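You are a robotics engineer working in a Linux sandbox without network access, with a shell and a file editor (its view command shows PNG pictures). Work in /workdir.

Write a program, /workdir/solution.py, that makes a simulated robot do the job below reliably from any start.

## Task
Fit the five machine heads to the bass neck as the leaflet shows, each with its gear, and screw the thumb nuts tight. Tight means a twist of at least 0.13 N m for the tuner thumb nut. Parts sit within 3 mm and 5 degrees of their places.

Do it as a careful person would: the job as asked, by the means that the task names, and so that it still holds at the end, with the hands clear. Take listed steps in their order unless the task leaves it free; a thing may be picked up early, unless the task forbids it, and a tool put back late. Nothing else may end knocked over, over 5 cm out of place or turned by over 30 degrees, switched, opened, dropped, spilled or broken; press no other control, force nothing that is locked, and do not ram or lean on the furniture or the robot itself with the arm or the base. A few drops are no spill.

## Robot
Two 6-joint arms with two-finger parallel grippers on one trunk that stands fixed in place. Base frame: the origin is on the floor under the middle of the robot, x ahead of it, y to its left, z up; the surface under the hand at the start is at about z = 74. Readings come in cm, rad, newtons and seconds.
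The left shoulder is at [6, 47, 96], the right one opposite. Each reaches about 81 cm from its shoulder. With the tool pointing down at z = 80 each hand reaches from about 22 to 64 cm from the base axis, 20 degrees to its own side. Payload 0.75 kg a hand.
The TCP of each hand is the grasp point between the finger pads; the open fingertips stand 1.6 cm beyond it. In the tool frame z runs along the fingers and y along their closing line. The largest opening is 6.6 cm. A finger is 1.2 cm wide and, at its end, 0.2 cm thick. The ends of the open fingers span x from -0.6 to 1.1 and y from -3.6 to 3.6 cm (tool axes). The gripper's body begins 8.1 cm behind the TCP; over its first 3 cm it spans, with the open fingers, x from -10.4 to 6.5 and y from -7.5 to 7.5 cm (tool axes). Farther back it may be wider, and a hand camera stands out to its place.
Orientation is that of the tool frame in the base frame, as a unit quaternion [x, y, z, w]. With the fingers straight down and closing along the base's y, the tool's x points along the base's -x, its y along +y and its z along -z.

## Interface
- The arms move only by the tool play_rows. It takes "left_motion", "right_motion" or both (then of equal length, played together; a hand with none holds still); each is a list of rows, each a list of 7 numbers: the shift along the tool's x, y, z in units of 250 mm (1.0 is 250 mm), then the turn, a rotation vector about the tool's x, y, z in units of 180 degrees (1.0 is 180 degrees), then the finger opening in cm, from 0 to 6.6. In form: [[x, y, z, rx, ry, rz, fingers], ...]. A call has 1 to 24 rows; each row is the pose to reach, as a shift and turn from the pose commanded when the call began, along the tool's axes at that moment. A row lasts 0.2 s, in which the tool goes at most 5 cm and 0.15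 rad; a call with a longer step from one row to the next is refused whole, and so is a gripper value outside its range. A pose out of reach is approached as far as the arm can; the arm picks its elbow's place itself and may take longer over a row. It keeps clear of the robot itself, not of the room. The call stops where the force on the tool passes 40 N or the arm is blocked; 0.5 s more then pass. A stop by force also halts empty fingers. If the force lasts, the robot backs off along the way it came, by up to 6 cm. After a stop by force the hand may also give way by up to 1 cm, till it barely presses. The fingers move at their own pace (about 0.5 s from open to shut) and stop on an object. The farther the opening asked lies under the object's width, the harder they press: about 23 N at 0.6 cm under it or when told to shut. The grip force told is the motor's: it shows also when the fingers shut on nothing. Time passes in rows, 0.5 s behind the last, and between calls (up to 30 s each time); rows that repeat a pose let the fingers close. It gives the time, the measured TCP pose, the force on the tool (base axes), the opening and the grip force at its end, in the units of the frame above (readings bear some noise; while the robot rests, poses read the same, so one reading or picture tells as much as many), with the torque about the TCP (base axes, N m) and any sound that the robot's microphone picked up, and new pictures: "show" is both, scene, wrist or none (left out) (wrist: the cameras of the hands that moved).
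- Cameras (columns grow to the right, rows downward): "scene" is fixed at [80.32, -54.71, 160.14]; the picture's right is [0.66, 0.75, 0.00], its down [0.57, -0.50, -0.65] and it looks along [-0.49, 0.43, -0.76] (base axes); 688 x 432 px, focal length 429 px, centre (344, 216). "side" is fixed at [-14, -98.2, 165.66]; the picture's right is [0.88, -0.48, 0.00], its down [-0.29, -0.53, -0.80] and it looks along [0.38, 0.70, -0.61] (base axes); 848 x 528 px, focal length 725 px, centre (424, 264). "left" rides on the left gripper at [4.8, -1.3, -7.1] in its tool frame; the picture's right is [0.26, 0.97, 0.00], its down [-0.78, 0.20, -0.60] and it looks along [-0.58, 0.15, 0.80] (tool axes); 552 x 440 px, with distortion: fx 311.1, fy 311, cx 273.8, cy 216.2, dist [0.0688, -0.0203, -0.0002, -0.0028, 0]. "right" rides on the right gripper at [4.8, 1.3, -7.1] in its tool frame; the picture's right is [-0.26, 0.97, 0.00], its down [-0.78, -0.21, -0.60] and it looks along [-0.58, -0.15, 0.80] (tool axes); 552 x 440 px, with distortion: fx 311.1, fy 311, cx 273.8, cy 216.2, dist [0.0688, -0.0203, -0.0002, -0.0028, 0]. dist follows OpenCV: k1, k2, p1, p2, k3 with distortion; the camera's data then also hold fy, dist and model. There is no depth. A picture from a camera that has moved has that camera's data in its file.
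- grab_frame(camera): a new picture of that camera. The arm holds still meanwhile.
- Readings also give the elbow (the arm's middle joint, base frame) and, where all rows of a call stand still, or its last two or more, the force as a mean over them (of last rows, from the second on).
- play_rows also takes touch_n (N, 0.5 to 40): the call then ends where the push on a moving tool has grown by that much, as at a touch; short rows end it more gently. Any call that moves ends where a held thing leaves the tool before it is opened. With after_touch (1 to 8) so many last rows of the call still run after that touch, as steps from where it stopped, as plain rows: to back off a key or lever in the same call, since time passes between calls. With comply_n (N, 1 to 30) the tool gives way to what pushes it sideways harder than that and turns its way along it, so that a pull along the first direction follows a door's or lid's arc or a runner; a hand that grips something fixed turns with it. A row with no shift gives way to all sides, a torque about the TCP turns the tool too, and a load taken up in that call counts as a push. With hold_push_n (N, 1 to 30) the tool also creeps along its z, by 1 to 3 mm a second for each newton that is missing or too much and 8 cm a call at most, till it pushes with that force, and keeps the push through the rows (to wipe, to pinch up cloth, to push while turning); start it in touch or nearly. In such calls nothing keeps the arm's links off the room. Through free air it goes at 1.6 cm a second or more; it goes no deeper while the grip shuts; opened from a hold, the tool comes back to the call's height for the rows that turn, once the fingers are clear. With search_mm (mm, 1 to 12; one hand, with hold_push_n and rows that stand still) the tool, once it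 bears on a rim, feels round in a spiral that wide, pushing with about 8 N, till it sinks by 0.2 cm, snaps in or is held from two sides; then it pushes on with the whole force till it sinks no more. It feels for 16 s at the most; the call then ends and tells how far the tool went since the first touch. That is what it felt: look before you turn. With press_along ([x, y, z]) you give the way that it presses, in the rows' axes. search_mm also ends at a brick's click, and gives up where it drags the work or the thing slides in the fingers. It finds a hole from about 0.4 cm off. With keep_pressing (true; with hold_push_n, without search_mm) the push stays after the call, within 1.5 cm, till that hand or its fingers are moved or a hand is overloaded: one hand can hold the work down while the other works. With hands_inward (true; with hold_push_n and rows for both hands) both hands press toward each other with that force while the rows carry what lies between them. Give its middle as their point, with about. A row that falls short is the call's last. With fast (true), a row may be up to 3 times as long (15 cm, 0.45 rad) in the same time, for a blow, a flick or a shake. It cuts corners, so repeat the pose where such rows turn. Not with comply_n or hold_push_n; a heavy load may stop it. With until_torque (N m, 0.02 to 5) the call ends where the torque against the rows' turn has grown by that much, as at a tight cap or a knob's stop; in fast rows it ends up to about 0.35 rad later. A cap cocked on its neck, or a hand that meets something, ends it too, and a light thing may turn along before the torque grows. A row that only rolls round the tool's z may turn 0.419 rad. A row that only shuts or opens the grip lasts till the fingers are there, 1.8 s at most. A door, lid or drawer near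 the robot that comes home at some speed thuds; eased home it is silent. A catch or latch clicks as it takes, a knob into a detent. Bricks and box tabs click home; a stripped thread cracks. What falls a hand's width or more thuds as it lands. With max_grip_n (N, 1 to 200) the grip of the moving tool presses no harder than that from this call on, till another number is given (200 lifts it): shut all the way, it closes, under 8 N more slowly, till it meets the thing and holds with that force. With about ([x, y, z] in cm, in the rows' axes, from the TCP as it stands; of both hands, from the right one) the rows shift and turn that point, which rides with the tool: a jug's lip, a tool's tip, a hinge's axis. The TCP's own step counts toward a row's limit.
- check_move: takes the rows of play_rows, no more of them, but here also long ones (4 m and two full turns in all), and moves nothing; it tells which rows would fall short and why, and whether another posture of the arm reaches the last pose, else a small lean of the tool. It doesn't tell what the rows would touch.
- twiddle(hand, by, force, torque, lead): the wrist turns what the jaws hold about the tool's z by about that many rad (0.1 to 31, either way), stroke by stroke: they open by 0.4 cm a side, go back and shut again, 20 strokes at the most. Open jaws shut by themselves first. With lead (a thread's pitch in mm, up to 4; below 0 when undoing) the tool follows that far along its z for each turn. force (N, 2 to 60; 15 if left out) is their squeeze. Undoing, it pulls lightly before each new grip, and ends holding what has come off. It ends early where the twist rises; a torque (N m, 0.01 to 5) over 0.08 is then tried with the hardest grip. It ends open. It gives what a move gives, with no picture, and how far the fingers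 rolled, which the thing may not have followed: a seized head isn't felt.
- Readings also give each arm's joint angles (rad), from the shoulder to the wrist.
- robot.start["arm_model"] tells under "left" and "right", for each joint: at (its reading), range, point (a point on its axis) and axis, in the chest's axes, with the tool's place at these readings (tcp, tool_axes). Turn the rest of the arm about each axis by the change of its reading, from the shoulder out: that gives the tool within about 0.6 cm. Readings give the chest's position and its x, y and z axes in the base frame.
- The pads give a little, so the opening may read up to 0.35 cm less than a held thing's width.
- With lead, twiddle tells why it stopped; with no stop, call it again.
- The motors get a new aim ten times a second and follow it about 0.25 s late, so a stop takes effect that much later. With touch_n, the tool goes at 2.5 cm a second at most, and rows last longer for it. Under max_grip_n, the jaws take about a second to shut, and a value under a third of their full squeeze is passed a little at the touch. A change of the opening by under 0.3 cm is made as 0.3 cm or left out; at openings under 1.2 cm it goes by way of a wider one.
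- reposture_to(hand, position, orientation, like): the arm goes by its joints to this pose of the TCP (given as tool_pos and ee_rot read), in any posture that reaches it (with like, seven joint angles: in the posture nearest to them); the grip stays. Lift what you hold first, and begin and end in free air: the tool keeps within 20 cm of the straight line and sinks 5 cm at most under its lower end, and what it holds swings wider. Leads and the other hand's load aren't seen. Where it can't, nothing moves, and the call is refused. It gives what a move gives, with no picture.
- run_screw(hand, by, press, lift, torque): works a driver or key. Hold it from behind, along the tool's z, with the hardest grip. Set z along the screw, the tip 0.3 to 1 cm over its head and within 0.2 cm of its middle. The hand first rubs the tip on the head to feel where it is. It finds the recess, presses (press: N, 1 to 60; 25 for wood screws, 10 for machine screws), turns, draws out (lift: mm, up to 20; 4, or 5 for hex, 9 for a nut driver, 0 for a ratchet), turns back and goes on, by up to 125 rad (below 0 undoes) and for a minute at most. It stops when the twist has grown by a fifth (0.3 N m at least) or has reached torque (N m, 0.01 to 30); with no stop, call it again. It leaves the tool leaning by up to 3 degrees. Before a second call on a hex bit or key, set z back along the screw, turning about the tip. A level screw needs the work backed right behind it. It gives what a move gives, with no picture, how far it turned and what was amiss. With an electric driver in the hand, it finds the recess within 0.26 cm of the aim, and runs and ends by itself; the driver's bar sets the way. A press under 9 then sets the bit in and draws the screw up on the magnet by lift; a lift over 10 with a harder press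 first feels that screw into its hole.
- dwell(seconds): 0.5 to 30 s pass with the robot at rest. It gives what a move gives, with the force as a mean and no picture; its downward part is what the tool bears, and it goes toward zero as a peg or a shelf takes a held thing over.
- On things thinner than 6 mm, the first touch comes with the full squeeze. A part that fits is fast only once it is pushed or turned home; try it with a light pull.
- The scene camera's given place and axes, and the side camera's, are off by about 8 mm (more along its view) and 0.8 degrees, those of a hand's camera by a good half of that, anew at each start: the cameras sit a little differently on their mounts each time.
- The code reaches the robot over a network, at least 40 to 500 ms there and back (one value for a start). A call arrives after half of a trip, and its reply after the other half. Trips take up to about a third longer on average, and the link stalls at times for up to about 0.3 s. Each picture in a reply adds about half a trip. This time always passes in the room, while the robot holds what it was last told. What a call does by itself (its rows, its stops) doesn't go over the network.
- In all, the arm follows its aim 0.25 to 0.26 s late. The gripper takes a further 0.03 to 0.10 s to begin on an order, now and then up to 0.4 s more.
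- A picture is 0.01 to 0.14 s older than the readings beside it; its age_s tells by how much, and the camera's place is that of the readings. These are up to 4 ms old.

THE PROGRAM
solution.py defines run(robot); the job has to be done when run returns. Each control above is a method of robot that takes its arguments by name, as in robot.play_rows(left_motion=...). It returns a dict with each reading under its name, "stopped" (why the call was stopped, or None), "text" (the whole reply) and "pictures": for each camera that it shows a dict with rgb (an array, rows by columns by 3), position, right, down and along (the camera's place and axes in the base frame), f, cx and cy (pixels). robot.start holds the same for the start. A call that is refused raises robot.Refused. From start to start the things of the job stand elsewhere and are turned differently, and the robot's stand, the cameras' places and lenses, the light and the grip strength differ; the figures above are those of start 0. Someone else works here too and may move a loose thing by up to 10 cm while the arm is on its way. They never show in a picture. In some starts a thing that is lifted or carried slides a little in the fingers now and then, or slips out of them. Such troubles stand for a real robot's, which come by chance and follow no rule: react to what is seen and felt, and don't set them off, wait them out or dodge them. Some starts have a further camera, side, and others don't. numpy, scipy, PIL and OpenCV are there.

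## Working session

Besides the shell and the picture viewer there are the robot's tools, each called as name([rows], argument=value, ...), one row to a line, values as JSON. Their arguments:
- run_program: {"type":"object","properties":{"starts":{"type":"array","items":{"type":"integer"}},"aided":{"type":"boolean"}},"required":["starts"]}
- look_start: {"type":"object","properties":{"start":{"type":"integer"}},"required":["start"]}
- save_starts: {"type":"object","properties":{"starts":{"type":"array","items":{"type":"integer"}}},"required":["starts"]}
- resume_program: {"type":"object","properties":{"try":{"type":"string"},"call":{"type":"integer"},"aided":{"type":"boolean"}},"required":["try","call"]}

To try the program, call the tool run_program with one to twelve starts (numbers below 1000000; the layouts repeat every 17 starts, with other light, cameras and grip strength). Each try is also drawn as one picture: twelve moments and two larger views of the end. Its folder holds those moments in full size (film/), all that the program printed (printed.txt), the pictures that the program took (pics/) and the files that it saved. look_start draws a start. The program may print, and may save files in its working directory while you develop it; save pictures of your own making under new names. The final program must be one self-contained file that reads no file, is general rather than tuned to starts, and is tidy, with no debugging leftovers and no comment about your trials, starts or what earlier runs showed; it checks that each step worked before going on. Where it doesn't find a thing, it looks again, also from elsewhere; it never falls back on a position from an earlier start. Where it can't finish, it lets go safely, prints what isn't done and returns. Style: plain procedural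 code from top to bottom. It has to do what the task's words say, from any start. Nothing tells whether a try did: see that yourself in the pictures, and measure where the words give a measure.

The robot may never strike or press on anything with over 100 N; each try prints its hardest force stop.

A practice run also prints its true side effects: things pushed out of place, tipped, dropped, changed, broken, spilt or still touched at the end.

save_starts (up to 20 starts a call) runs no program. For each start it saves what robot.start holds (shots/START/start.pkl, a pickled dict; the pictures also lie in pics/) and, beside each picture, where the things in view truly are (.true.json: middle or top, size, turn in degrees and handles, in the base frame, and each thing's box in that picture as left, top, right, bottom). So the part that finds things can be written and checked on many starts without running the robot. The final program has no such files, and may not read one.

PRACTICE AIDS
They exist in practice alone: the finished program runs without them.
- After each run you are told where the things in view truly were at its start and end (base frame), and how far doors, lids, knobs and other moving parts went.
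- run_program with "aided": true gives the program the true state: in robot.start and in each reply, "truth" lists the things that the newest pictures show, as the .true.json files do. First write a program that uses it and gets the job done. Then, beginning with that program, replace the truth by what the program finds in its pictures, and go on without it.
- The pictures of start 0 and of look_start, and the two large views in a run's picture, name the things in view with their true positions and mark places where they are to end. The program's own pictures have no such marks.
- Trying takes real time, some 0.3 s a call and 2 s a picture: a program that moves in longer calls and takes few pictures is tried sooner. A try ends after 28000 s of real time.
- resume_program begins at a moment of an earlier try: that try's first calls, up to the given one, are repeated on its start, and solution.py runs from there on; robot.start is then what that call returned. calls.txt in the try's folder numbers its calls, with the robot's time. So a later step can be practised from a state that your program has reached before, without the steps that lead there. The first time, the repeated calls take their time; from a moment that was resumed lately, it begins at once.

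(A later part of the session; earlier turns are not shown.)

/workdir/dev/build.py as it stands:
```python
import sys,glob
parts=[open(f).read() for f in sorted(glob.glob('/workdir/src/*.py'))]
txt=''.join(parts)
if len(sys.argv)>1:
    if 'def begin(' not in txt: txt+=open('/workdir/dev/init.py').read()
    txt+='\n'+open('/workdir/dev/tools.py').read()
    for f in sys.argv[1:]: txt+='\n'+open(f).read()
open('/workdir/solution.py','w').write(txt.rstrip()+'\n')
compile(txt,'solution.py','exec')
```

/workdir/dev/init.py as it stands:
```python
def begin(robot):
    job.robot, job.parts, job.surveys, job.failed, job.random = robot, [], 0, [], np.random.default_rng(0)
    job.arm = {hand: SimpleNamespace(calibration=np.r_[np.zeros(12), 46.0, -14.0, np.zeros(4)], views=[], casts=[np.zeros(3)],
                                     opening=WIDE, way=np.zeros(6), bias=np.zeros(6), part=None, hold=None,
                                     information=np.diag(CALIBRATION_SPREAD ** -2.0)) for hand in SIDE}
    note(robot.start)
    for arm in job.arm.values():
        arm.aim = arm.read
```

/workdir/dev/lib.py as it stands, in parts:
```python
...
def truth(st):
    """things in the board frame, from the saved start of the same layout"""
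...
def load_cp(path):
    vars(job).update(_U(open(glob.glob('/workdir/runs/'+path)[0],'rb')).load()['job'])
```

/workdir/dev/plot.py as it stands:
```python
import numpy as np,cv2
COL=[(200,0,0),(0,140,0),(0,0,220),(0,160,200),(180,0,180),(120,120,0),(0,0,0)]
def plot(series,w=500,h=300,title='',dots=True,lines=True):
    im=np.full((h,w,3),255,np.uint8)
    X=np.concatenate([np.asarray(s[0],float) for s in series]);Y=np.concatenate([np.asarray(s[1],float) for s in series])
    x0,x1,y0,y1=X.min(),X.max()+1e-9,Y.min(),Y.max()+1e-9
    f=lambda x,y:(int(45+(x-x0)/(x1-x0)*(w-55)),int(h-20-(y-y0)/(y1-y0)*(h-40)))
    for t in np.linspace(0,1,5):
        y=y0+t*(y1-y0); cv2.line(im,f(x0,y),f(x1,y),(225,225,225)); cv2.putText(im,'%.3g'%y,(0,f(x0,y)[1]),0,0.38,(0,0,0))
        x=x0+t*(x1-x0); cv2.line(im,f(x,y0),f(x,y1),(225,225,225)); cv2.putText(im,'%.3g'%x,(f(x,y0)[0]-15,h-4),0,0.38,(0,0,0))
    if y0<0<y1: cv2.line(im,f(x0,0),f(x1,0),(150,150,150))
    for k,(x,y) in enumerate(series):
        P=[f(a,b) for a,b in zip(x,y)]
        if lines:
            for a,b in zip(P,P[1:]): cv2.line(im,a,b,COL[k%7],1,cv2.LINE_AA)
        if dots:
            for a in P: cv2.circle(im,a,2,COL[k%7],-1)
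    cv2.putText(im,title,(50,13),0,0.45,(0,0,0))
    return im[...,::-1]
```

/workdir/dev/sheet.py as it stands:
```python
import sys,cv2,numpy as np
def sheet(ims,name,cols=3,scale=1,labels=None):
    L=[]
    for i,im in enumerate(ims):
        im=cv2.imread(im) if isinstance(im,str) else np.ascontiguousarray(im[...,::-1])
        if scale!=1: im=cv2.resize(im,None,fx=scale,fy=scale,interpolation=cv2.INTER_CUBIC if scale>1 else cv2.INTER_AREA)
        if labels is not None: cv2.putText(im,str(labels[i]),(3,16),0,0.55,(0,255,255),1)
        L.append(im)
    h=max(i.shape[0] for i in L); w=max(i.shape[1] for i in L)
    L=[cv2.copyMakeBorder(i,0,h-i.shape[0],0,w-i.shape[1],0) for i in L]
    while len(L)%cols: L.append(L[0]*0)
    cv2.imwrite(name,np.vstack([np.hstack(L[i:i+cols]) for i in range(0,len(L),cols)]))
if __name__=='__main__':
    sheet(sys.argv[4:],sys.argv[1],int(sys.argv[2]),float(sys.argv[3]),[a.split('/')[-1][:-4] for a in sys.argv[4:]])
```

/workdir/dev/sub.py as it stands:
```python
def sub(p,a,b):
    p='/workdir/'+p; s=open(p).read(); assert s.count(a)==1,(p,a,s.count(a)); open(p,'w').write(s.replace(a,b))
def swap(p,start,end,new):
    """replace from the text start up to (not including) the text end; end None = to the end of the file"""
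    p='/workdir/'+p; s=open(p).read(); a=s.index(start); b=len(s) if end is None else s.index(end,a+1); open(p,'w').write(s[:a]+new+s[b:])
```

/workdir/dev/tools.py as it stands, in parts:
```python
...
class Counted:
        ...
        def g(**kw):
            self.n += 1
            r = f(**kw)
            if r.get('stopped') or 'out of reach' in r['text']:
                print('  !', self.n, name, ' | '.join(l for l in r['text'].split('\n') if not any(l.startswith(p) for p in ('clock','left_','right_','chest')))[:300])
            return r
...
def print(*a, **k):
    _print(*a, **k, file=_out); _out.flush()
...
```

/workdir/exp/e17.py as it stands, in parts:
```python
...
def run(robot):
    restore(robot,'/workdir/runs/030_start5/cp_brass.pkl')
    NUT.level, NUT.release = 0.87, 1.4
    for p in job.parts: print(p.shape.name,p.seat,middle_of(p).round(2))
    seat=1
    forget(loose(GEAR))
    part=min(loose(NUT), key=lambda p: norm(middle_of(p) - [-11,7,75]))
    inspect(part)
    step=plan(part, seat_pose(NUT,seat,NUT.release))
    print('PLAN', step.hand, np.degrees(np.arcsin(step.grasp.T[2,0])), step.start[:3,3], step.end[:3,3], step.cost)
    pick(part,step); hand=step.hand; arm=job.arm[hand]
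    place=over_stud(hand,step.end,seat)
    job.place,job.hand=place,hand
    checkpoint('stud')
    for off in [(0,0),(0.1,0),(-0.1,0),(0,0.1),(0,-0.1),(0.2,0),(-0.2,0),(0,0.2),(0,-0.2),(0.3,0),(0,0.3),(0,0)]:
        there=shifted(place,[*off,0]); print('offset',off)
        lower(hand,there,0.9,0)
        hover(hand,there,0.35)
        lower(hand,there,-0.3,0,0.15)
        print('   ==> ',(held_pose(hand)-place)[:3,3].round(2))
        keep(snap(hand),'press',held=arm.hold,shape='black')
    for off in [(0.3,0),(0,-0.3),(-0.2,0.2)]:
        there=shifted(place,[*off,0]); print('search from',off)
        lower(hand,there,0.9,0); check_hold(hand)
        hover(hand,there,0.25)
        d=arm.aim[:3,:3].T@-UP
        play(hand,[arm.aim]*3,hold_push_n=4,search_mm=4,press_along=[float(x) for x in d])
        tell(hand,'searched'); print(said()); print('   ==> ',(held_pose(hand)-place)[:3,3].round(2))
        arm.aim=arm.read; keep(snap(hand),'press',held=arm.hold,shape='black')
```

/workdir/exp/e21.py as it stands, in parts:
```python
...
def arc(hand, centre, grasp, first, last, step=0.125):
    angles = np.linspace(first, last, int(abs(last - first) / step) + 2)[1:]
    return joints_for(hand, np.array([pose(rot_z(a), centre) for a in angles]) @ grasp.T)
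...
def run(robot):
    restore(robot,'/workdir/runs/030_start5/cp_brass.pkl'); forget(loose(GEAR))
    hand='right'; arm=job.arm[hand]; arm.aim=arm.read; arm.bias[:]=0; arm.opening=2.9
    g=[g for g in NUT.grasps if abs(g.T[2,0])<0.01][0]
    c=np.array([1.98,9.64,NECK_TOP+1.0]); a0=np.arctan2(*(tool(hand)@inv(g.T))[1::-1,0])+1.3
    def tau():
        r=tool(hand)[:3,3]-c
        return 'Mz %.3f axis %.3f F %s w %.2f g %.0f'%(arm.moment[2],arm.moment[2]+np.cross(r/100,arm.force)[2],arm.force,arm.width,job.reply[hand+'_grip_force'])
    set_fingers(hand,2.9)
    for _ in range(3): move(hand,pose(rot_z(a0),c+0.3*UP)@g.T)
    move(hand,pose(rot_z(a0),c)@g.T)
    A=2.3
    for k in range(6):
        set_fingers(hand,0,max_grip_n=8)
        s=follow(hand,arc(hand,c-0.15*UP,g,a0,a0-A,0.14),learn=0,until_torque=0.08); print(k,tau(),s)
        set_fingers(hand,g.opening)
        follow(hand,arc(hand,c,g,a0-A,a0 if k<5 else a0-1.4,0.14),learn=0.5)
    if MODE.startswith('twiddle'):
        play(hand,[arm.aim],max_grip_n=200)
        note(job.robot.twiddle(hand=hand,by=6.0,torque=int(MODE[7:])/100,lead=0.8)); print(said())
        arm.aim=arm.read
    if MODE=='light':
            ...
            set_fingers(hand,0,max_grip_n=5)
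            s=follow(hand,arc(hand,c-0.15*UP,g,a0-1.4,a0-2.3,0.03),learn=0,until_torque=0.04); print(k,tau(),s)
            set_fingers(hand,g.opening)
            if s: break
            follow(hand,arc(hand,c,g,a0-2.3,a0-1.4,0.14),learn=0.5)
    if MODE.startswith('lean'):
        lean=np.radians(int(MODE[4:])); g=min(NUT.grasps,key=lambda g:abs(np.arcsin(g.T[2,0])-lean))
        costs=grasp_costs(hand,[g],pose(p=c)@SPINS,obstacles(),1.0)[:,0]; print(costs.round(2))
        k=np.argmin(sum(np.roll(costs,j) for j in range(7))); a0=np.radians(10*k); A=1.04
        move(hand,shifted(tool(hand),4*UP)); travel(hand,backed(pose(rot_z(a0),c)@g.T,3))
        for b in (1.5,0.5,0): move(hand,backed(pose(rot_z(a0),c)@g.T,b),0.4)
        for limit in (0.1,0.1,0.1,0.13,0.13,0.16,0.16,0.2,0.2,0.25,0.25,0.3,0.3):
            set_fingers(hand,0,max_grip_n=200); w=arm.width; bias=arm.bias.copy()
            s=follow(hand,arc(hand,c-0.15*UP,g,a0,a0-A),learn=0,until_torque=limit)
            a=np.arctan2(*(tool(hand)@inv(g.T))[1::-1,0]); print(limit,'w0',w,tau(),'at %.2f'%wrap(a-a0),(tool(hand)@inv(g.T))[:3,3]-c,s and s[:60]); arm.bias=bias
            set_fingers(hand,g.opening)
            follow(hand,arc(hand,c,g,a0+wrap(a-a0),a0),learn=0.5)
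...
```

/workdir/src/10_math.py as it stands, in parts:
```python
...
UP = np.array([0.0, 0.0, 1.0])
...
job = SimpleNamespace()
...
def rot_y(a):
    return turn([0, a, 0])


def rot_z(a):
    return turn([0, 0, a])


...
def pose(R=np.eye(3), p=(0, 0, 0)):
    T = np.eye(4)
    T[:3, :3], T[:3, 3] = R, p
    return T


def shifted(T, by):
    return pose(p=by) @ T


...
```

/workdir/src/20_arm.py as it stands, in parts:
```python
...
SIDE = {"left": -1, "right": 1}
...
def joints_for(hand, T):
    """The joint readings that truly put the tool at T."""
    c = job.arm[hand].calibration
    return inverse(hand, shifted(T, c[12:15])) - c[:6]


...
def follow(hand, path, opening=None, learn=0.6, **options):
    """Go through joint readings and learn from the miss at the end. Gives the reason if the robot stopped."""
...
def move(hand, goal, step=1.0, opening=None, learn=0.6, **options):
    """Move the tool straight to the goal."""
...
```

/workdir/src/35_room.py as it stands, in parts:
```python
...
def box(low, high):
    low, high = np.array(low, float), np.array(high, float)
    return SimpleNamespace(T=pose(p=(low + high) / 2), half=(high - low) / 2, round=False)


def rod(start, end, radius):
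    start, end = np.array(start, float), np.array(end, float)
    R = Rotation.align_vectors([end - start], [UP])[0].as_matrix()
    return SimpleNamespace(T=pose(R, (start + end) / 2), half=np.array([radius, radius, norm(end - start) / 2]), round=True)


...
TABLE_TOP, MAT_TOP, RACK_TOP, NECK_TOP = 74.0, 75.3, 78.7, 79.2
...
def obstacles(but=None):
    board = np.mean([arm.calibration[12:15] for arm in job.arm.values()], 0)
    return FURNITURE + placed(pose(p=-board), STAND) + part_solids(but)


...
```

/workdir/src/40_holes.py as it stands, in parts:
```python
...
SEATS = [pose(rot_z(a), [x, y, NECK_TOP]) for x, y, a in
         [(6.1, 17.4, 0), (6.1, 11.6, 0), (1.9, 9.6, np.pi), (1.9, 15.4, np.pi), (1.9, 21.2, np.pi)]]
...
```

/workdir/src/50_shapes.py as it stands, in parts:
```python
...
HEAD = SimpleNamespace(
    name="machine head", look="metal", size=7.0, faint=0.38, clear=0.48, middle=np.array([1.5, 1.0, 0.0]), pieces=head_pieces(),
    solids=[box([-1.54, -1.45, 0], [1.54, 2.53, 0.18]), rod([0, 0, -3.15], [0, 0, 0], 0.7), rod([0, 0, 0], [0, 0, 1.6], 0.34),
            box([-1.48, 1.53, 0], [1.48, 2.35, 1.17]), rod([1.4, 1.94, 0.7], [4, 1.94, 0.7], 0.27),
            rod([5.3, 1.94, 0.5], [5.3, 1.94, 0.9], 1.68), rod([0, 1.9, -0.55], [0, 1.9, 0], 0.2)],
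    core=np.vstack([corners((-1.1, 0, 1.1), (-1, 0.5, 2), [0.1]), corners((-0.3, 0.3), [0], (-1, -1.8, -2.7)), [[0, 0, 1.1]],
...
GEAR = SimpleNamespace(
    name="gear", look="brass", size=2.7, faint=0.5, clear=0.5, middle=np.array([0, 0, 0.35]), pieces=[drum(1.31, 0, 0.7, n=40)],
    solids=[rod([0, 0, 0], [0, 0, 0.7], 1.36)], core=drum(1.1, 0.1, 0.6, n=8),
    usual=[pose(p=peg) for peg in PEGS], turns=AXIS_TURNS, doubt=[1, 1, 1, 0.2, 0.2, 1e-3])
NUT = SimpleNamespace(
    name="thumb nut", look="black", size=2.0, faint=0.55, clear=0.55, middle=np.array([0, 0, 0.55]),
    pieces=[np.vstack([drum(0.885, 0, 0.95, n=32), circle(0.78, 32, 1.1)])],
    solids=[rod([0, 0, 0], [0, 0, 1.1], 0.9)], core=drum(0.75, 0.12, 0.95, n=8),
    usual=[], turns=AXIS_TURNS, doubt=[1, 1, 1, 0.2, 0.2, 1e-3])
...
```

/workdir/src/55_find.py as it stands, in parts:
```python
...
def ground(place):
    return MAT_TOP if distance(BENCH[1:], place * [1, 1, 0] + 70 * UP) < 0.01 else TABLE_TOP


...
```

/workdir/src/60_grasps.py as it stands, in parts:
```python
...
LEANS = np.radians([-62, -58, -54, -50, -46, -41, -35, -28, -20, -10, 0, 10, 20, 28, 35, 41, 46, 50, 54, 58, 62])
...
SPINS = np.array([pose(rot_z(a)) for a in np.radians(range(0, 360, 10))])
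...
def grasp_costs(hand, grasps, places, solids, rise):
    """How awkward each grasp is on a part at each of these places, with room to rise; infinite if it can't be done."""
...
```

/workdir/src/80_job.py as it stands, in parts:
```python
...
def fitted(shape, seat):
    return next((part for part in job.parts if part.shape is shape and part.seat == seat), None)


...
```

```bash
cd /workdir; cat runs/037_start5/out.txt | sed 's/  */ /g; s/right joints allow a turn about the tool.s z of//' | cut -c1-250; sed -i "1s/.*/MODE='lean46'/" exp/e21.py; python3 dev/build.py exp/e21.py
```

```text
 ! 607 play_rows right hand out of reach, approached as far as the arm can: row 18 (row 18: joint 6 at its end (1 is at the shoulder); short by 0.1 cm and 0.105 rad) | : [0.0, -6.109]
0 Mz 0.190 axis 0.206 F [8. 9.5 0.6] w 1.72 g 8 out of reach
 ! 611 play_rows right hand out of reach, approached as far as the arm can: row 17 (row 17: joint 6 at its end (1 is at the shoulder); short by 0.2 cm and 0.105 rad) | : [0.0, -6.109]
1 Mz 0.150 axis 0.151 F [ 4. 4.3 -4.5] w 1.64 g 6 out of reach
 ! 615 play_rows right hand out of reach, approached as far as the arm can: row 17 (row 17: joint 6 at its end (1 is at the shoulder); short by 0.1 cm and 0.105 rad) | : [0.0, -6.109]
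2 Mz 0.160 axis 0.177 F [10.8 11.7 -3.3] w 1.70 g 7 out of reach
 ! 619 play_rows right hand out of reach, approached as far as the arm can: row 18 (row 18: joint 6 at its end (1 is at the shoulder); short by 0.2 cm and 0.105 rad) | : [0.0, -6.109]
3 Mz 0.140 axis 0.164 F [10.5 11.9 -5. ] w 1.64 g 8 out of reach
 ! 623 play_rows right hand out of reach, approached as far as the arm can: row 18 (row 18: joint 6 at its end (1 is at the shoulder); short by 0.1 cm and 0.105 rad) | : [0.0, -6.109]
4 Mz 0.130 axis 0.142 F [10.3 11. -3.2] w 1.72 g 6 out of reach
 ! 627 play_rows right hand out of reach, approached as far as the arm can: row 18 (row 18: joint 6 at its end (1 is at the shoulder); short by 0.1 cm and 0.105 rad) | : [0.0, -6.109]
5 Mz 0.140 axis 0.143 F [ 1.4 -0.5 -3. ] w 1.64 g 8 out of reach
fingers rolled: 0.035 | strokes: 3
 ! 633 play_rows : [0.0, -6.109] | stopped in row 3 (right hand): the held thing left the tool; the commanded pose is now the measured one
Traceback (most recent call last):
 File "solution.py", line 1503, in run
 try: f(robot)
 ~^^^^^^^
 File "solution.py", line 1560, in run
 set_fingers(hand,2.9); move(hand,backed(tool(hand),3))
 ~~~~^^^^^^^^^^^^^^^^^^^^^^^^^^^
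 File "solution.py", line 252, in move
 raise Trouble("the %s hand was stopped: %s" % (hand, stopped))
<run_path>.Trouble: the right hand was stopped: stopped in row 3 (right hand): the held thing left the tool; the commanded pose is now the measured one
```

resume_program(try="035_start5", call=800)

```text
start 5: the program ran to its end; ended at 1726 s after 32 calls; force stops 0; side effects: none; picture: runs/038_start5/film.png
truly, at the start (base frame, cm): machine head middle [50.9, 43.9, 75.1], turned -163.0 degrees; tuner gear middle [31.9, -16.0, 76.4], turned -90.0 degrees; machine head middle [36.8, 23.4, 76.5], turned -111.0 degrees; tuner gear middle [31.9, -21.6, 76.4], turned -90.0 degrees; machine head middle [48.3, 23.0, 77.8], turned 135.0 degrees; tuner gear middle [31.9, -27.2, 76.4], turned -90.0 degrees; machine head middle [33.2, 47.3, 75.2], turned 74.0 degrees; tuner gear middle [31.9, -32.8, 76.4], turned -90.0 degrees; machine head middle [22.3, 6.4, 75.8], turned -121.0 degrees; tuner gear middle [31.9, -38.4, 76.4], turned -90.0 degrees; tuner thumb nut middle [27.0, -5.8, 75.8], turned 24.0 degrees; tuner thumb nut middle [36.9, -22.9, 75.8], turned -174.0 degrees; tuner thumb nut middle [47.4, -12.4, 75.8], turned -123.0 degrees; tuner thumb nut middle [26.4, -14.4, 75.8], turned 69.0 degrees; tuner thumb nut middle [28.0, -40.3, 75.8], turned -95.0 degrees; neck work board middle [38.1, -12.5, 76.3], turned -90.0 degrees
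truly, at the end (base frame, cm): machine head middle [37.5, 1.8, 78.4], turned -90.0 degrees; machine head middle [47.1, 0.2, 78.4], turned 90.0 degrees; machine head middle [37.4, 7.8, 78.4], turned -93.0 degrees; tuner gear middle [40.2, 2.9, 79.7], turned 158.0 degrees; machine head middle [37.4, -3.7, 78.4], turned -93.0 degrees; tuner gear middle [40.2, 8.7, 79.7], turned 102.0 degrees; tuner thumb nut middle [36.9, -22.9, 75.8], turned -174.0 degrees; tuner thumb nut middle [47.4, -12.4, 75.8], turned -123.0 degrees; tuner thumb nut middle [26.4, -14.4, 75.8], turned 69.0 degrees; tuner thumb nut middle [28.0, -40.3, 75.8], turned -95.0 degrees; neck work board middle [38.1, -12.5, 76.3], turned -90.0 degrees; bass neck middle [41.9, -25.9, 77.9], turned -90.0 degrees; machine head leaflet middle [72.0, -10.4, 87.3], turned -85.0 degrees
FAILED Trouble('the right hand was stopped: out of reach')
```

```bash
cd /workdir; cat runs/038_start5/out.txt | grep -v "  !" | sed 's/  */ /g; s/right joints allow a turn about the tool.s z of//' | cut -c1-250
```

```text
0 Mz 0.080 axis 0.089 F [4.7 5.4 1.1] w 1.72 g 8 out of reach
1 Mz 0.130 axis 0.131 F [-3. -6. -3.6] w 1.64 g 6 out of reach
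2 Mz 0.150 axis 0.171 F [12.4 13.8 -4.2] w 1.74 g 6 out of reach
3 Mz 0.150 axis 0.160 F [ 6. 6.6 -0.8] w 1.64 g 6 out of reach
4 Mz 0.150 axis 0.162 F [11.7 12.1 -2.6] w 1.68 g 8 out of reach
5 Mz 0.170 axis 0.177 F [10. 11.7 -3.7] w 1.74 g 7 out of reach
[ inf inf inf inf inf inf inf inf inf inf inf inf inf inf 0.63 0.32 0.33 inf 0.32 0.32 0.32 0.38 0.81 inf inf 0.56 0.32 inf inf 0.32 0.33 inf inf inf inf inf]
Traceback (most recent call last):
 File "solution.py", line 1503, in run
 try: f(robot)
 ~^^^^^^^
 File "solution.py", line 1552, in run
 move(hand,shifted(tool(hand),4*UP)); travel(hand,backed(pose(rot_z(a0),c)@g.T,3))
 ~~~~~~^^^^^^^^^^^^^^^^^^^^^^^^^^^^^^^^^^^^^^
 File "solution.py", line 505, in travel
 raise Trouble("the %s hand was stopped: %s" % (hand, stopped))
<run_path>.Trouble: the right hand was stopped: out of reach
```

```bash
cd /workdir && python3 - <<'EOF'
exec(open('dev/sub.py').read())
sub('src/50_shapes.py',"box([-1.48, 1.53, 0], [1.48, 2.35, 1.17]), rod([1.4, 1.94, 0.7], [4, 1.94, 0.7], 0.27),",
 "rod([-1.25, 1.94, 0.69], [1.25, 1.94, 0.69], 0.42), rod([1.4, 1.94, 0.7], [4, 1.94, 0.7], 0.27),\n            box([-1.48, 1.53, 0], [-1.22, 2.35, 1.17]), box([1.22, 1.53, 0], [1.48, 2.35, 1.17]),")
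sub('exp/e21.py',"+1.3\n","+2.5\n    for p in job.parts:\n        if p.seat is not None: p.T=pose(SEATS[p.seat][:3,:3],[*p.T[:2,3],NECK_TOP+p.shape.level])\n")
sub('exp/e21.py',"    for _ in range(3): move(hand,pose(rot_z(a0),c+0.3*UP)@g.T)\n","    move(hand,pose(rot_z(a0-2.5),c+0.3*UP)@g.T); move(hand,pose(rot_z(a0-2.5),c+0.3*UP)@g.T); follow(hand,arc(hand,c+0.3*UP,g,a0-2.5,a0))\n")
sub('exp/e21.py',"range(6):\n        set_f","range(6):\n        set_f")
sub('exp/e21.py',"k=np.argmin(sum(np.roll(costs,j) for j in range(7)))","k=np.argmin(sum(np.roll(costs,j) for j in range(7))); print(k,joints_for(hand,pose(rot_z(np.radians(10*k)),c)@g.T))")
EOF
python3 dev/build.py exp/e21.py
```

```text
(no output)
```

resume_program(try="035_start5", call=800)

```text
start 5: the program ran to its end; ended at 1846 s after 89 calls; force stops 0; side effects: none; picture: runs/039_start5/film.png
truly, at the start (base frame, cm): machine head middle [50.9, 43.9, 75.1], turned -163.0 degrees; tuner gear middle [31.9, -16.0, 76.4], turned -90.0 degrees; machine head middle [36.8, 23.4, 76.5], turned -111.0 degrees; tuner gear middle [31.9, -21.6, 76.4], turned -90.0 degrees; machine head middle [48.3, 23.0, 77.8], turned 135.0 degrees; tuner gear middle [31.9, -27.2, 76.4], turned -90.0 degrees; machine head middle [33.2, 47.3, 75.2], turned 74.0 degrees; tuner gear middle [31.9, -32.8, 76.4], turned -90.0 degrees; machine head middle [22.3, 6.4, 75.8], turned -121.0 degrees; tuner gear middle [31.9, -38.4, 76.4], turned -90.0 degrees; tuner thumb nut middle [27.0, -5.8, 75.8], turned 24.0 degrees; tuner thumb nut middle [36.9, -22.9, 75.8], turned -174.0 degrees; tuner thumb nut middle [47.4, -12.4, 75.8], turned -123.0 degrees; tuner thumb nut middle [26.4, -14.4, 75.8],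 turned 69.0 degrees; tuner thumb nut middle [28.0, -40.3, 75.8], turned -95.0 degrees; neck work board middle [38.1, -12.5, 76.3], turned -90.0 degrees
truly, at the end (base frame, cm): machine head middle [37.5, 1.8, 78.4], turned -90.0 degrees; tuner gear middle [44.4, 5.0, 79.7], turned -152.0 degrees; machine head middle [47.1, 0.2, 78.4], turned 90.0 degrees; tuner gear middle [44.3, -0.9, 79.7], turned -16.0 degrees; machine head middle [47.1, 6.0, 78.4], turned 89.0 degrees; tuner gear middle [40.2, -2.9, 79.7], turned -25.0 degrees; machine head middle [37.4, 7.8, 78.4], turned -93.0 degrees; tuner gear middle [40.2, 2.9, 79.7], turned 158.0 degrees; machine head middle [37.5, -3.9, 78.4], turned -91.0 degrees; tuner gear middle [40.2, 8.7, 79.7], turned 102.0 degrees; tuner thumb nut middle [40.2, -2.9, 80.6], turned -3.0 degrees; tuner thumb nut middle [36.9, -22.9, 75.8], turned -174.0 degrees; tuner thumb nut middle [47.4, -12.4, 75.8], turned -123.0 degrees; tuner thumb nut middle [26.4, -14.4, 75.8], turned 69.0 degrees; tuner thumb nut middle [28.0, -40.3, 75.8], turned -95.0 degrees; neck work board middle [38.1, -12.5, 76.3], turned -90.0 degrees
```

```bash
cd /workdir; cat runs/039_start5/out.txt | grep -v "  !" | sed 's/  */ /g; s/right joints allow a turn about the tool.s z of//' | cut -c1-250;  sed -i "1s/.*/MODE='twiddle13'/" exp/e21.py; python3 dev/build.py exp/e21.py
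```

```text
0 Mz 0.150 axis 0.207 F [ 9.4 12.2 -4.1] w 1.66 g 7 None
1 Mz 0.130 axis 0.190 F [12. 14.1 -0.8] w 1.72 g 7 None
2 Mz 0.100 axis 0.155 F [10.5 13.6 0.2] w 1.76 g 8 None
3 Mz 0.140 axis 0.198 F [ 8.9 10.5 -0.1] w 1.64 g 8 None
4 Mz 0.090 axis 0.145 F [12.4 15.7 1.3] w 1.64 g 5 None
5 Mz 0.110 axis 0.186 F [11.9 15.4 -1.4] w 1.66 g 7 None
[ inf inf inf inf inf inf inf inf inf inf inf inf inf inf 0.63 0.32 0.32 0.32 0.32 0.32 0.32 0.38 0.81 inf inf 0.56 0.32 inf inf 0.32 0.33 inf inf inf inf inf]
21 [ 1.058 0.588 1.813 -1.54 0.369 -1.185]
0.1 w0 1.6 Mz -0.200 axis -0.326 F [ 2.7 11.1 0.4] w 1.60 g 29 at -0.88 [-0.02 0.083 -0.06 ] stopped in row 9 (right hand): the torque grew by the amount
0.1 w0 0.0 Mz 0.210 axis 0.310 F [ -4.2 -11.9 10.1] w 0.00 g 23 at -1.02 [0.356 0.179 0.877] None
0.1 w0 1.58 Mz -0.210 axis -0.263 F [1.5 5.7 0.9] w 1.64 g 29 at -0.32 [0.087 0.044 0.279] stopped in row 4 (right hand): the torque grew by the amount
0.13 w0 1.6 Mz -0.130 axis -0.185 F [1.5 5.5 0.1] w 1.62 g 29 at -0.29 [-0.011 0.009 0.065] stopped in row 4 (right hand): the torque grew by the amount
0.13 w0 1.6 Mz -0.170 axis -0.225 F [1.1 5.9 0.7] w 1.64 g 29 at -0.31 [0.094 0.026 0.047] stopped in row 4 (right hand): the torque grew by the amount
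0.16 w0 1.6 Mz -0.200 axis -0.248 F [0.5 5.1 1.2] w 1.62 g 29 at -0.29 [ 0.084 -0.018 0.018] stopped in row 4 (right hand): the torque grew by the amount
0.16 w0 1.6 Mz 0.470 axis 0.638 F [ -3.6 -12.8 5.7] w 1.60 g 29 at -1.02 [-0.19 0.119 -0.139] None
0.2 w0 1.6 Mz 0.040 axis 0.075 F [-0.3 -2.8 -0.6] w 1.58 g 29 at -1.02 [-0.228 0.129 -0.088] stopped in row 10 (right hand): the torque grew by the amoun
0.2 w0 1.6 Mz -0.110 axis -0.176 F [0. 5.9 0.8] w 1.62 g 29 at -0.33 [-0.056 0.007 0.115] stopped in row 4 (right hand): the torque grew by the amount
0.25 w0 1.64 Mz 0.330 axis 0.405 F [-1.4 -5.7 3.8] w 1.58 g 29 at -1.02 [-0.225 0.12 -0.103] None
0.25 w0 1.6 Mz 0.390 axis 0.527 F [ -3.5 -13.3 5.5] w 1.60 g 29 at -1.02 [ 0.049 -0.026 -0.11 ] None
0.3 w0 1.6 Mz 0.430 axis 0.572 F [ -3.9 -11.2 5.1] w 1.60 g 29 at -1.02 [-0.094 0.134 -0.117] None
0.3 w0 1.6 Mz 0.360 axis 0.517 F [ -6. -14. 5.6] w 1.60 g 29 at -1.03 [ 0.055 0.022 -0.109] None
```

resume_program(try="035_start5", call=800)

```text
start 5: the program ran to its end; ended at 1758 s after 33 calls; force stops 0; side effects: none; picture: runs/040_start5/film.png
truly, at the start (base frame, cm): machine head middle [50.9, 43.9, 75.1], turned -163.0 degrees; tuner gear middle [31.9, -16.0, 76.4], turned -90.0 degrees; machine head middle [36.8, 23.4, 76.5], turned -111.0 degrees; tuner gear middle [31.9, -21.6, 76.4], turned -90.0 degrees; machine head middle [48.3, 23.0, 77.8], turned 135.0 degrees; tuner gear middle [31.9, -27.2, 76.4], turned -90.0 degrees; machine head middle [33.2, 47.3, 75.2], turned 74.0 degrees; tuner gear middle [31.9, -32.8, 76.4], turned -90.0 degrees; machine head middle [22.3, 6.4, 75.8], turned -121.0 degrees; tuner gear middle [31.9, -38.4, 76.4], turned -90.0 degrees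; tuner thumb nut middle [27.0, -5.8, 75.8], turned 24.0 degrees; tuner thumb nut middle [36.9, -22.9, 75.8], turned -174.0 degrees; tuner thumb nut middle [47.4, -12.4, 75.8], turned -123.0 degrees; tuner thumb nut middle [26.4, -14.4, 75.8], turned 69.0 degrees; tuner thumb nut middle [28.0, -40.3, 75.8], turned -95.0 degrees; neck work board middle [38.1, -12.5, 76.3], turned -90.0 degrees
truly, at the end (base frame, cm): machine head middle [37.4, 1.8, 78.4], turned -90.0 degrees; machine head middle [47.1, 0.2, 78.4], turned 90.0 degrees; tuner gear middle [44.3, -0.9, 79.7], turned -26.0 degrees; machine head middle [47.1, 5.9, 78.4], turned 90.0 degrees; tuner gear middle [40.1, -2.9, 79.7], turned -21.0 degrees; machine head middle [37.4, 7.8, 78.4], turned -93.0 degrees; tuner gear middle [40.2, 2.9, 79.7], turned 158.0 degrees; machine head middle [37.4, -4.1, 78.4], turned -88.0 degrees; tuner gear middle [40.2, 8.7, 79.7], turned 102.0 degrees; tuner thumb nut middle [40.1, -2.9, 80.6], turned 45.0 degrees; tuner thumb nut middle [36.9, -22.9, 75.8], turned -174.0 degrees; tuner thumb nut middle [47.4, -12.4, 75.8], turned -123.0 degrees; tuner thumb nut middle [26.4, -14.4, 75.8], turned 69.0 degrees; tuner thumb nut middle [28.0, -40.3, 75.8], turned -95.0 degrees; neck work board middle [38.1, -12.5, 76.3], turned -90.0 degrees; bass neck middle [41.9, -25.9, 77.9], turned -90.0 degrees
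```

```bash
cd /workdir; cat runs/040_start5/out.txt | sed 's/  */ /g; s/right joints allow a turn about the tool.s z of//' | cut -c1-250
```

```text
0 Mz 0.160 axis 0.228 F [ 9.7 12.3 -3.5] w 1.66 g 8 None
1 Mz 0.140 axis 0.205 F [11.3 14.3 0.3] w 1.72 g 8 None
2 Mz 0.140 axis 0.205 F [7. 7.5 0.7] w 1.64 g 8 None
3 Mz 0.150 axis 0.184 F [ 5.5 5.5 -0.4] w 1.64 g 7 None
4 Mz 0.110 axis 0.155 F [12.4 15.9 0.3] w 1.68 g 5 None
5 Mz 0.150 axis 0.254 F [10.8 14.2 -0.3] w 1.72 g 8 None
 ! 630 twiddle stopped: the force on the tool changed by as much as was asked; the commanded pose is now the measured one | fingers rolled: 0.454 | strokes: 1
stopped: the force on the tool changed by as much as was asked; the commanded pose is now the measured one | fingers rolled: 0.454 | strokes: 1
```

```bash
cd /workdir && cat dev/feas.py; cat > /tmp/t.py <<'EOF'
exec(open('/workdir/dev/lib.py').read())
load_cp('030_start5/cp_brass.pkl')
job.parts=[]
for s in range(5):
    for sh,z in ((HEAD,0),(GEAR,0.17),(NUT,0.87)): job.parts.append(SimpleNamespace(shape=sh,T=shifted(SEATS[s],z*UP),seat=s))
for st in (12,7,3,4,13,5):
    B=truth(st)[1]
    for a in job.arm.values(): a.calibration=np.r_[np.zeros(12),B,np.zeros(4)]
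    for s in range(5):
        nut=fitted(NUT,s); out=[]
        for hand in SIDE:
            c=grasp_costs(hand,NUT.grasps,shifted(SEATS[s],1.0*UP)@SPINS,obstacles(nut),1.0)
            run=np.cumprod([np.isfinite(np.roll(c,j,0)) for j in range(16)],0).sum(0).max(0)-1
            out.append(hand[0]+' '+' '.join('%2d'%r if r>0 else ' .' for r in run))
        print(st,s,' | '.join(out))
print(np.degrees(LEANS).round())
EOF
python3 /tmp/t.py
```

```text
import time; t0=time.time()
exec(open('/workdir/dev/lib.py').read())
print('import',time.time()-t0, len(HEAD.grasps))
d=pickle.load(open('runs/024_start15/log.pkl','rb')); job.arm=d['arm']; job.parts=[]; job.failed=[]; job.random=np.random.default_rng(0)
P=lambda shape,T,seat=None: SimpleNamespace(shape=shape,T=T,seat=seat)
def say(m): return '%s %s l%.0f c%.1f%s'%(m.hand[0],m.grasp.name,np.degrees(np.arcsin(m.grasp.T[2,0])),m.cost,'' if m.last else ' >(%.0f,%.0f)'%tuple(m.end[:2,3]))
def chain(part,goal):
    out=[]
    for _ in range(4):
        try: m=plan(part,goal)
        except Trouble as e: out.append('FAIL'); break
        out.append(say(m)); part.T=m.end
        if m.last: break
    return ' | '.join(out)
for st in map(int,sys.argv[1:]):
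    tr,B=truth(st)
    for a in job.arm.values(): a.calibration=np.r_[np.zeros(12),*B,np.zeros(4)]
    job.parts=[]; print(st,B); t0=time.time()
    for k,(c,t,y) in enumerate(sorted(tr['metal'],key=lambda t:t[0][1])):
        R=rot_z(np.radians(y))@LYING; T=pose(R,c-R@[2.67,1.08,-0.8]); T[2,3]=ground(c)+2.15
        if t<10: T=RACK_SEATS[2+k%2]
        p=P(HEAD,T); job.parts.append(p); print('  H',k,c.round(0),chain(p,SEATS[k])); p.T=SEATS[k]
    for k in range(5):
        p=P(GEAR,pose(p=PEGS[k])); job.parts.append(p); g=pose(p=SEATS[k][:3,3]+0.17*UP); print('  G',k,chain(p,shifted(g,0.3*UP))); p.T=g
    for k,(c,t,y) in enumerate(tr['black']):
        R=rot_y(-np.radians(t)); p=P(NUT,pose(R,c+0.05*UP-R@NUT.middle)); job.parts.append(p); g=pose(p=SEATS[k][:3,3]+0.87*UP); print('  N',k,c.round(0),chain(p,shifted(g,0.5*UP))); p.T=g
    print('  %.0f s'%(time.time()-t0))
12 0 l  .  .  1  2  .  .  .  .  .  .  .  .  .  .  .  .  .  .  .  .  . | r  .  .  .  1  .  .  .  .  .  .  .  .  .  .  .  .  .  .  .  .  .
12 1 l  .  .  .  .  .  .  .  .  .  .  .  .  .  .  .  .  .  .  .  .  . | r  .  .  2  7  5  5  3  .  .  .  .  .  .  .  .  5  7  6  .  .  .
12 2 l  .  .  .  .  .  .  .  .  .  .  .  .  .  .  .  .  .  .  .  .  . | r  7  4  4  4 10 10  9  7  1  .  .  .  1  3  4 10 10  4  4  5  .
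12 3 l  2  1  2  4  4  1  .  .  .  .  .  .  .  .  .  1  1  2  1  1  . | r  2  2  2  8  7  6  4  .  .  .  .  .  .  .  2  2  3  3  3  3  .
12 4 l  3  3  3  3  8  8  6  2  .  .  .  .  .  1  2  3  3  3  3  3  . | r  .  .  .  3  1  .  .  .  .  .  .  .  .  .  .  .  .  1  1  1  .
7 0 l  .  1  4  4  9  9  8  6  .  .  .  .  .  2  3  4  4  4  2  .  . | r  .  .  .  1  1  .  .  .  .  .  .  .  .  .  .  .  .  .  .  .  .
7 1 l  .  .  .  3  6  4  1  .  .  .  .  .  .  .  1  2  2  .  .  .  . | r  .  .  3  8  7  6  4  .  .  .  .  .  .  .  2  2  2  3  1  .  .
7 2 l  2  2  2  6  7  7  5  .  .  .  .  .  .  .  2  7  7  3  2  2  . | r  4  4  4  4 11 10 10  9  4  .  .  .  2  4  4  5  4  4  4  4  .
7 3 l  4  4  4  4 11 10 10  9  4  .  .  .  2  4  4  5  5  4  4  4  . | r  1  1  1  7  7  7  5  .  .  .  .  .  .  .  2  7  7  3  2  2  .
7 4 l  5  5  5  6  6 14 14 14 12  8  .  4  6  6  6  6  6  5  6  6  . | r  .  .  .  3  1  .  .  .  .  .  .  .  .  .  .  .  .  1  1  1  .
3 0 l  .  .  2  7  6  5  3  .  .  .  .  .  .  .  1  2  3  5  1  .  . | r  .  .  .  5  5 12 12 12 10  .  .  .  4  5  5  5  4  3  .  .  .
3 1 l  .  .  .  .  .  .  .  .  .  .  .  .  .  .  .  .  .  .  .  .  . | r  .  .  5  6  6 15 15 15 15 15  .  6  7  7  7  7  6  3  1  .  .
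3 2 l  .  .  .  3  1  .  .  .  .  .  .  .  .  .  .  .  .  2  .  1  . | r  6  6  6 15  7  8 15 15 15 15 15 13 10  9  9  7  7  8  7  7  .
3 3 l  3  3  3  3  8  6  6  .  .  .  .  .  .  .  2  3  3  3  3  3  . | r  5  5  5  7  7  7 15 15 15 15  9  7  8  7  7  7  7  6  6  6  .
3 4 l  5  5  4  4  5 11 11 10  6  .  .  .  3  4  5  5  5  4  4  6  . | r  3  4  4  5  5 13 13 12 11  .  .  1  4  6  6 13  5  5  5  6  .
4 0 l  1  3  6  6  6 15 15 15 15 13  .  5  7  7  7 15  6  4  4  .  . | r  .  .  .  .  .  .  .  .  .  .  .  .  .  .  .  .  .  .  .  .  .
4 1 l  .  .  .  5  5 12 12 10  8  .  .  .  4  5  5  5  5  3  .  .  . | r  .  .  2  7  7  6  5  .  .  .  .  .  .  .  2  3  6  3  1  .  .
4 2 l  5  5  5  5  5 13 13 13 11  3  .  2  4  6 13 13  5  5  5  6  . | r  4  5  4  4 11 10 10  9  4  .  .  .  2  4  4  5  5  4  4  5  .
4 3 l  5  5  7  7  7  7 15 15 15 15 15  8  8  8  7  7  7  7  7  6  . | r  1  1  1  8  7  6  4  .  .  .  .  .  .  .  2  2  2  3  3  3  .
4 4 l  7  7  8 15  8  8 15 15 15 15 15 14 11 10 15  8  8 14  7  7  . | r  .  .  .  1  .  .  .  .  .  .  .  .  .  .  .  .  .  .  .  .  .
13 0 l  1  3  6 15  8  8 15 15 15 15 15 14 12 10 15  8  6  6  2  .  . | r  .  .  .  .  .  .  .  .  .  .  .  .  .  .  .  .  .  .  .  .  .
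13 1 l  .  .  .  7  7  8 15 15 15 15 15 10  8  8  8  7  7  5  1  .  . | r  .  .  2  7  6  6  3  .  .  .  .  .  .  .  1  2  2  4  1  .  .
13 2 l  7  7  7 11  7  8 15 15 15 15 15 12  9  9 15  8  7 10  8  8  . | r  6  4  4  4 10 10  9  7  1  .  .  .  1  3  4 10  8  4  4  4  .
13 3 l  5  5  8  9  9 10 11 15 15 15 15 15 14 11 10 10  9  9  7  7  . | r  .  .  .  6  6  5  1  .  .  .  .  .  .  .  1  2  2  5  2  2  .
13 4 l  9  9  9 10 15 11 13 15 15 15 15 15 15 15 12 11 15 14  7  7  . | r  .  .  .  .  .  .  .  .  .  .  .  .  .  .  .  .  .  .  .  .  .
5 0 l  1  3  5  8  7  7 15 15 15 15 15 10  9  9  8  7  5  6  1  .  . | r  .  .  .  5  5 12 11 11  9  .  .  .  3  5  5 11  3  3  .  .  .
5 1 l  .  .  .  6  6 13 13 14 14 12  .  5  6  6  6  6  6  3  .  .  . | r  .  .  4  7  7 14 14 15 15 15  .  7  7  7  7  7  7  5  1  .  .
5 2 l  .  5  5  6  6 14 15 15 15 14  .  6  6  7 14 14  6  6  6  5  . | r  .  7  7 15  8  8 15 15 15 15 15 13 10  9  8  8  8 11  7  7  .
5 3 l  .  6  7 15  8  8 15 15 15 15 15 13 10  9  8  8  8 14  7  7  . | r  .  4  4  6  6 14 15 15 15 14  .  6  6  7 14 14  6  6  6  5  .
5 4 l  8  8  8 10 10  9 11 15 15 15 15 15 15 12 11  9  9  8  8  8  . | r  .  2  2  4  5 11 11 10  6  .  .  .  3  4  5  5  5  4  4  4  .
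[-62. -58. -54. -50. -46. -41. -35. -28. -20. -10.   0.  10.  20.  28.  35.  41.  46.  50.  54.  58.  62.]
```

```bash
cd /workdir && cat > /tmp/t.py <<'EOF'
exec(open('/workdir/dev/lib.py').read())
load_cp('030_start5/cp_brass.pkl')
for st in range(17):
    tr,B=truth(st)
    for a in job.arm.values(): a.calibration=np.r_[np.zeros(12),B,np.zeros(4)]
    out=[]
    for c,t,y in tr['black']:
        R=rot_y(-np.radians(t)); T=pose(R,c-R@NUT.middle)
        if t<5: T[2,3]=ground(c)
        r=[]
        for heads in (0,1):
            job.parts=[SimpleNamespace(shape=HEAD,T=S,seat=0) for S in SEATS]*heads
            cs=[grasp_costs(h,NUT.grasps,T@SPINS,obstacles(),1.6) for h in SIDE]
            r.append((min(c.min() for c in cs),sum(np.isfinite(c).sum() for c in cs)))
        if max(r[0][0],r[1][0])>0.45 or t>5: out.append('(%.1f,%.1f,%.1f t%.0f) %.1f/%d -> %.1f/%d'%(*c,t,*r[0],*r[1]))
    print(st,B,'; '.join(out))
EOF
python3 /tmp/t.py; cat dev/rect.py dev/sheet.py | head -50
```

```text
0 (43.1, -17.5) (0.0,-30.6,75.8 t0) inf/0 -> inf/0
1 (43.1, -12.5) (14.3,4.9,75.8 t0) 1.2/1 -> 1.2/1
2 (48.1, -17.5) 
3 (48.1, -22.5) 
4 (48.1, -7.5) 
5 (38.1, -12.5) (9.3,0.1,75.8 t0) inf/0 -> inf/0
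6 (48.1, -17.5) (7.9,-3.1,75.8 t0) inf/0 -> inf/0
7 (53.1, -12.5) (0.3,-17.0,75.8 t0) 0.7/9 -> 0.7/9; (-1.9,6.7,75.8 t0) 0.1/41 -> inf/0
8 (48.1, -17.5) (-3.0,10.4,75.8 t0) 0.0/104 -> inf/0
9 (48.1, -12.5) (11.8,7.2,75.8 t0) inf/0 -> inf/0
10 (48.1, -7.5) (-18.2,10.1,74.8 t90) inf/0 -> inf/0; (10.9,0.6,75.8 t0) inf/0 -> inf/0
11 (48.1, -17.5) (10.2,-0.6,75.8 t0) 0.5/5 -> 0.5/5
12 (58.1, -17.5) (10.2,5.5,75.8 t0) inf/0 -> inf/0
13 (43.1, -2.5) (10.7,1.6,75.8 t0) 1.2/1 -> 1.2/1
14 (48.1, -12.5) (11.0,5.2,75.8 t0) inf/0 -> inf/0
15 (48.1, -17.5) (-17.8,-19.5,74.9 t107) inf/0 -> inf/0
16 (43.1, -7.5) 
def rectify(view,C,T,u,v,ur,vr,off=(0,0,0),res=40,grid=1.0,gain=1.0):
    """picture on the plane through off spanned by u,v of frame T"""
    a=np.arange(ur[0],ur[1],1/res); b=np.arange(vr[0],vr[1],1/res)
    P=np.array(off,float)+a[None,:,None]*np.array(u,float)+b[:,None,None]*np.array(v,float)
    px=project(view,apply(inv(C)@T,P.reshape(-1,3))).reshape(len(b),len(a),2).astype(np.float32)
    im=cv2.remap(view.rgb,px[...,0],px[...,1],cv2.INTER_CUBIC)
    im=(255*(im/255.)**(1/gain)).astype(np.uint8)
    if grid:
        ov=im.copy()
        for x in np.arange(np.ceil(ur[0]/grid)*grid,ur[1],grid):
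            X=int(round((x-ur[0])*res)); cv2.line(ov,(X,0),(X,len(b)),(0,255,0) if abs(x)>1e-6 else (255,0,0)); cv2.putText(im,'%g'%x,(X+2,len(b)-4),0,0.4,(255,255,0)); cv2.putText(ov,'%g'%x,(X+2,len(b)-4),0,0.4,(255,255,0))
        for y in np.arange(np.ceil(vr[0]/grid)*grid,vr[1],grid):
            Y=int(round((y-vr[0])*res)); cv2.line(ov,(0,Y),(len(a),Y),(0,255,0) if abs(y)>1e-6 else (255,0,0)); cv2.putText(im,'%g'%y,(2,Y-2),0,0.4,(255,255,0)); cv2.putText(ov,'%g'%y,(2,Y-2),0,0.4,(255,255,0))
        im=cv2.addWeighted(im,0.65,ov,0.35,0)
    return im
def draw(view,M,shape,scale=3,pad=15,label=None,full=False):
    _,px,_=outline(view,M,shape,4)
    if full or not len(px): lo=np.zeros(2,int); hi=np.array([552,440])
    else: lo=np.maximum(px.min(0).astype(int)-pad,0); hi=px.max(0).astype(int)+pad
    im=cv2.resize(view.rgb[lo[1]:hi[1],lo[0]:hi[0]],None,fx=scale,fy=scale,interpolation=cv2.INTER_CUBIC)
    for p in px: cv2.circle(im,tuple(((p-lo+0.5)*scale*16-8).astype(int)),14,(0,255,0),-1,cv2.LINE_AA,4)
    return im
import sys,cv2,numpy as np
def sheet(ims,name,cols=3,scale=1,labels=None):
    L=[]
    for i,im in enumerate(ims):
        im=cv2.imread(im) if isinstance(im,str) else np.ascontiguousarray(im[...,::-1])
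        if scale!=1: im=cv2.resize(im,None,fx=scale,fy=scale,interpolation=cv2.INTER_CUBIC if scale>1 else cv2.INTER_AREA)
        if labels is not None: cv2.putText(im,str(labels[i]),(3,16),0,0.55,(0,255,255),1)
        L.append(im)
    h=max(i.shape[0] for i in L); w=max(i.shape[1] for i in L)
    L=[cv2.copyMakeBorder(i,0,h-i.shape[0],0,w-i.shape[1],0) for i in L]
    while len(L)%cols: L.append(L[0]*0)
    cv2.imwrite(name,np.vstack([np.hstack(L[i:i+cols]) for i in range(0,len(L),cols)]))
if __name__=='__main__':
    sheet(sys.argv[4:],sys.argv[1],int(sys.argv[2]),float(sys.argv[3]),[a.split('/')[-1][:-4] for a in sys.argv[4:]])
```

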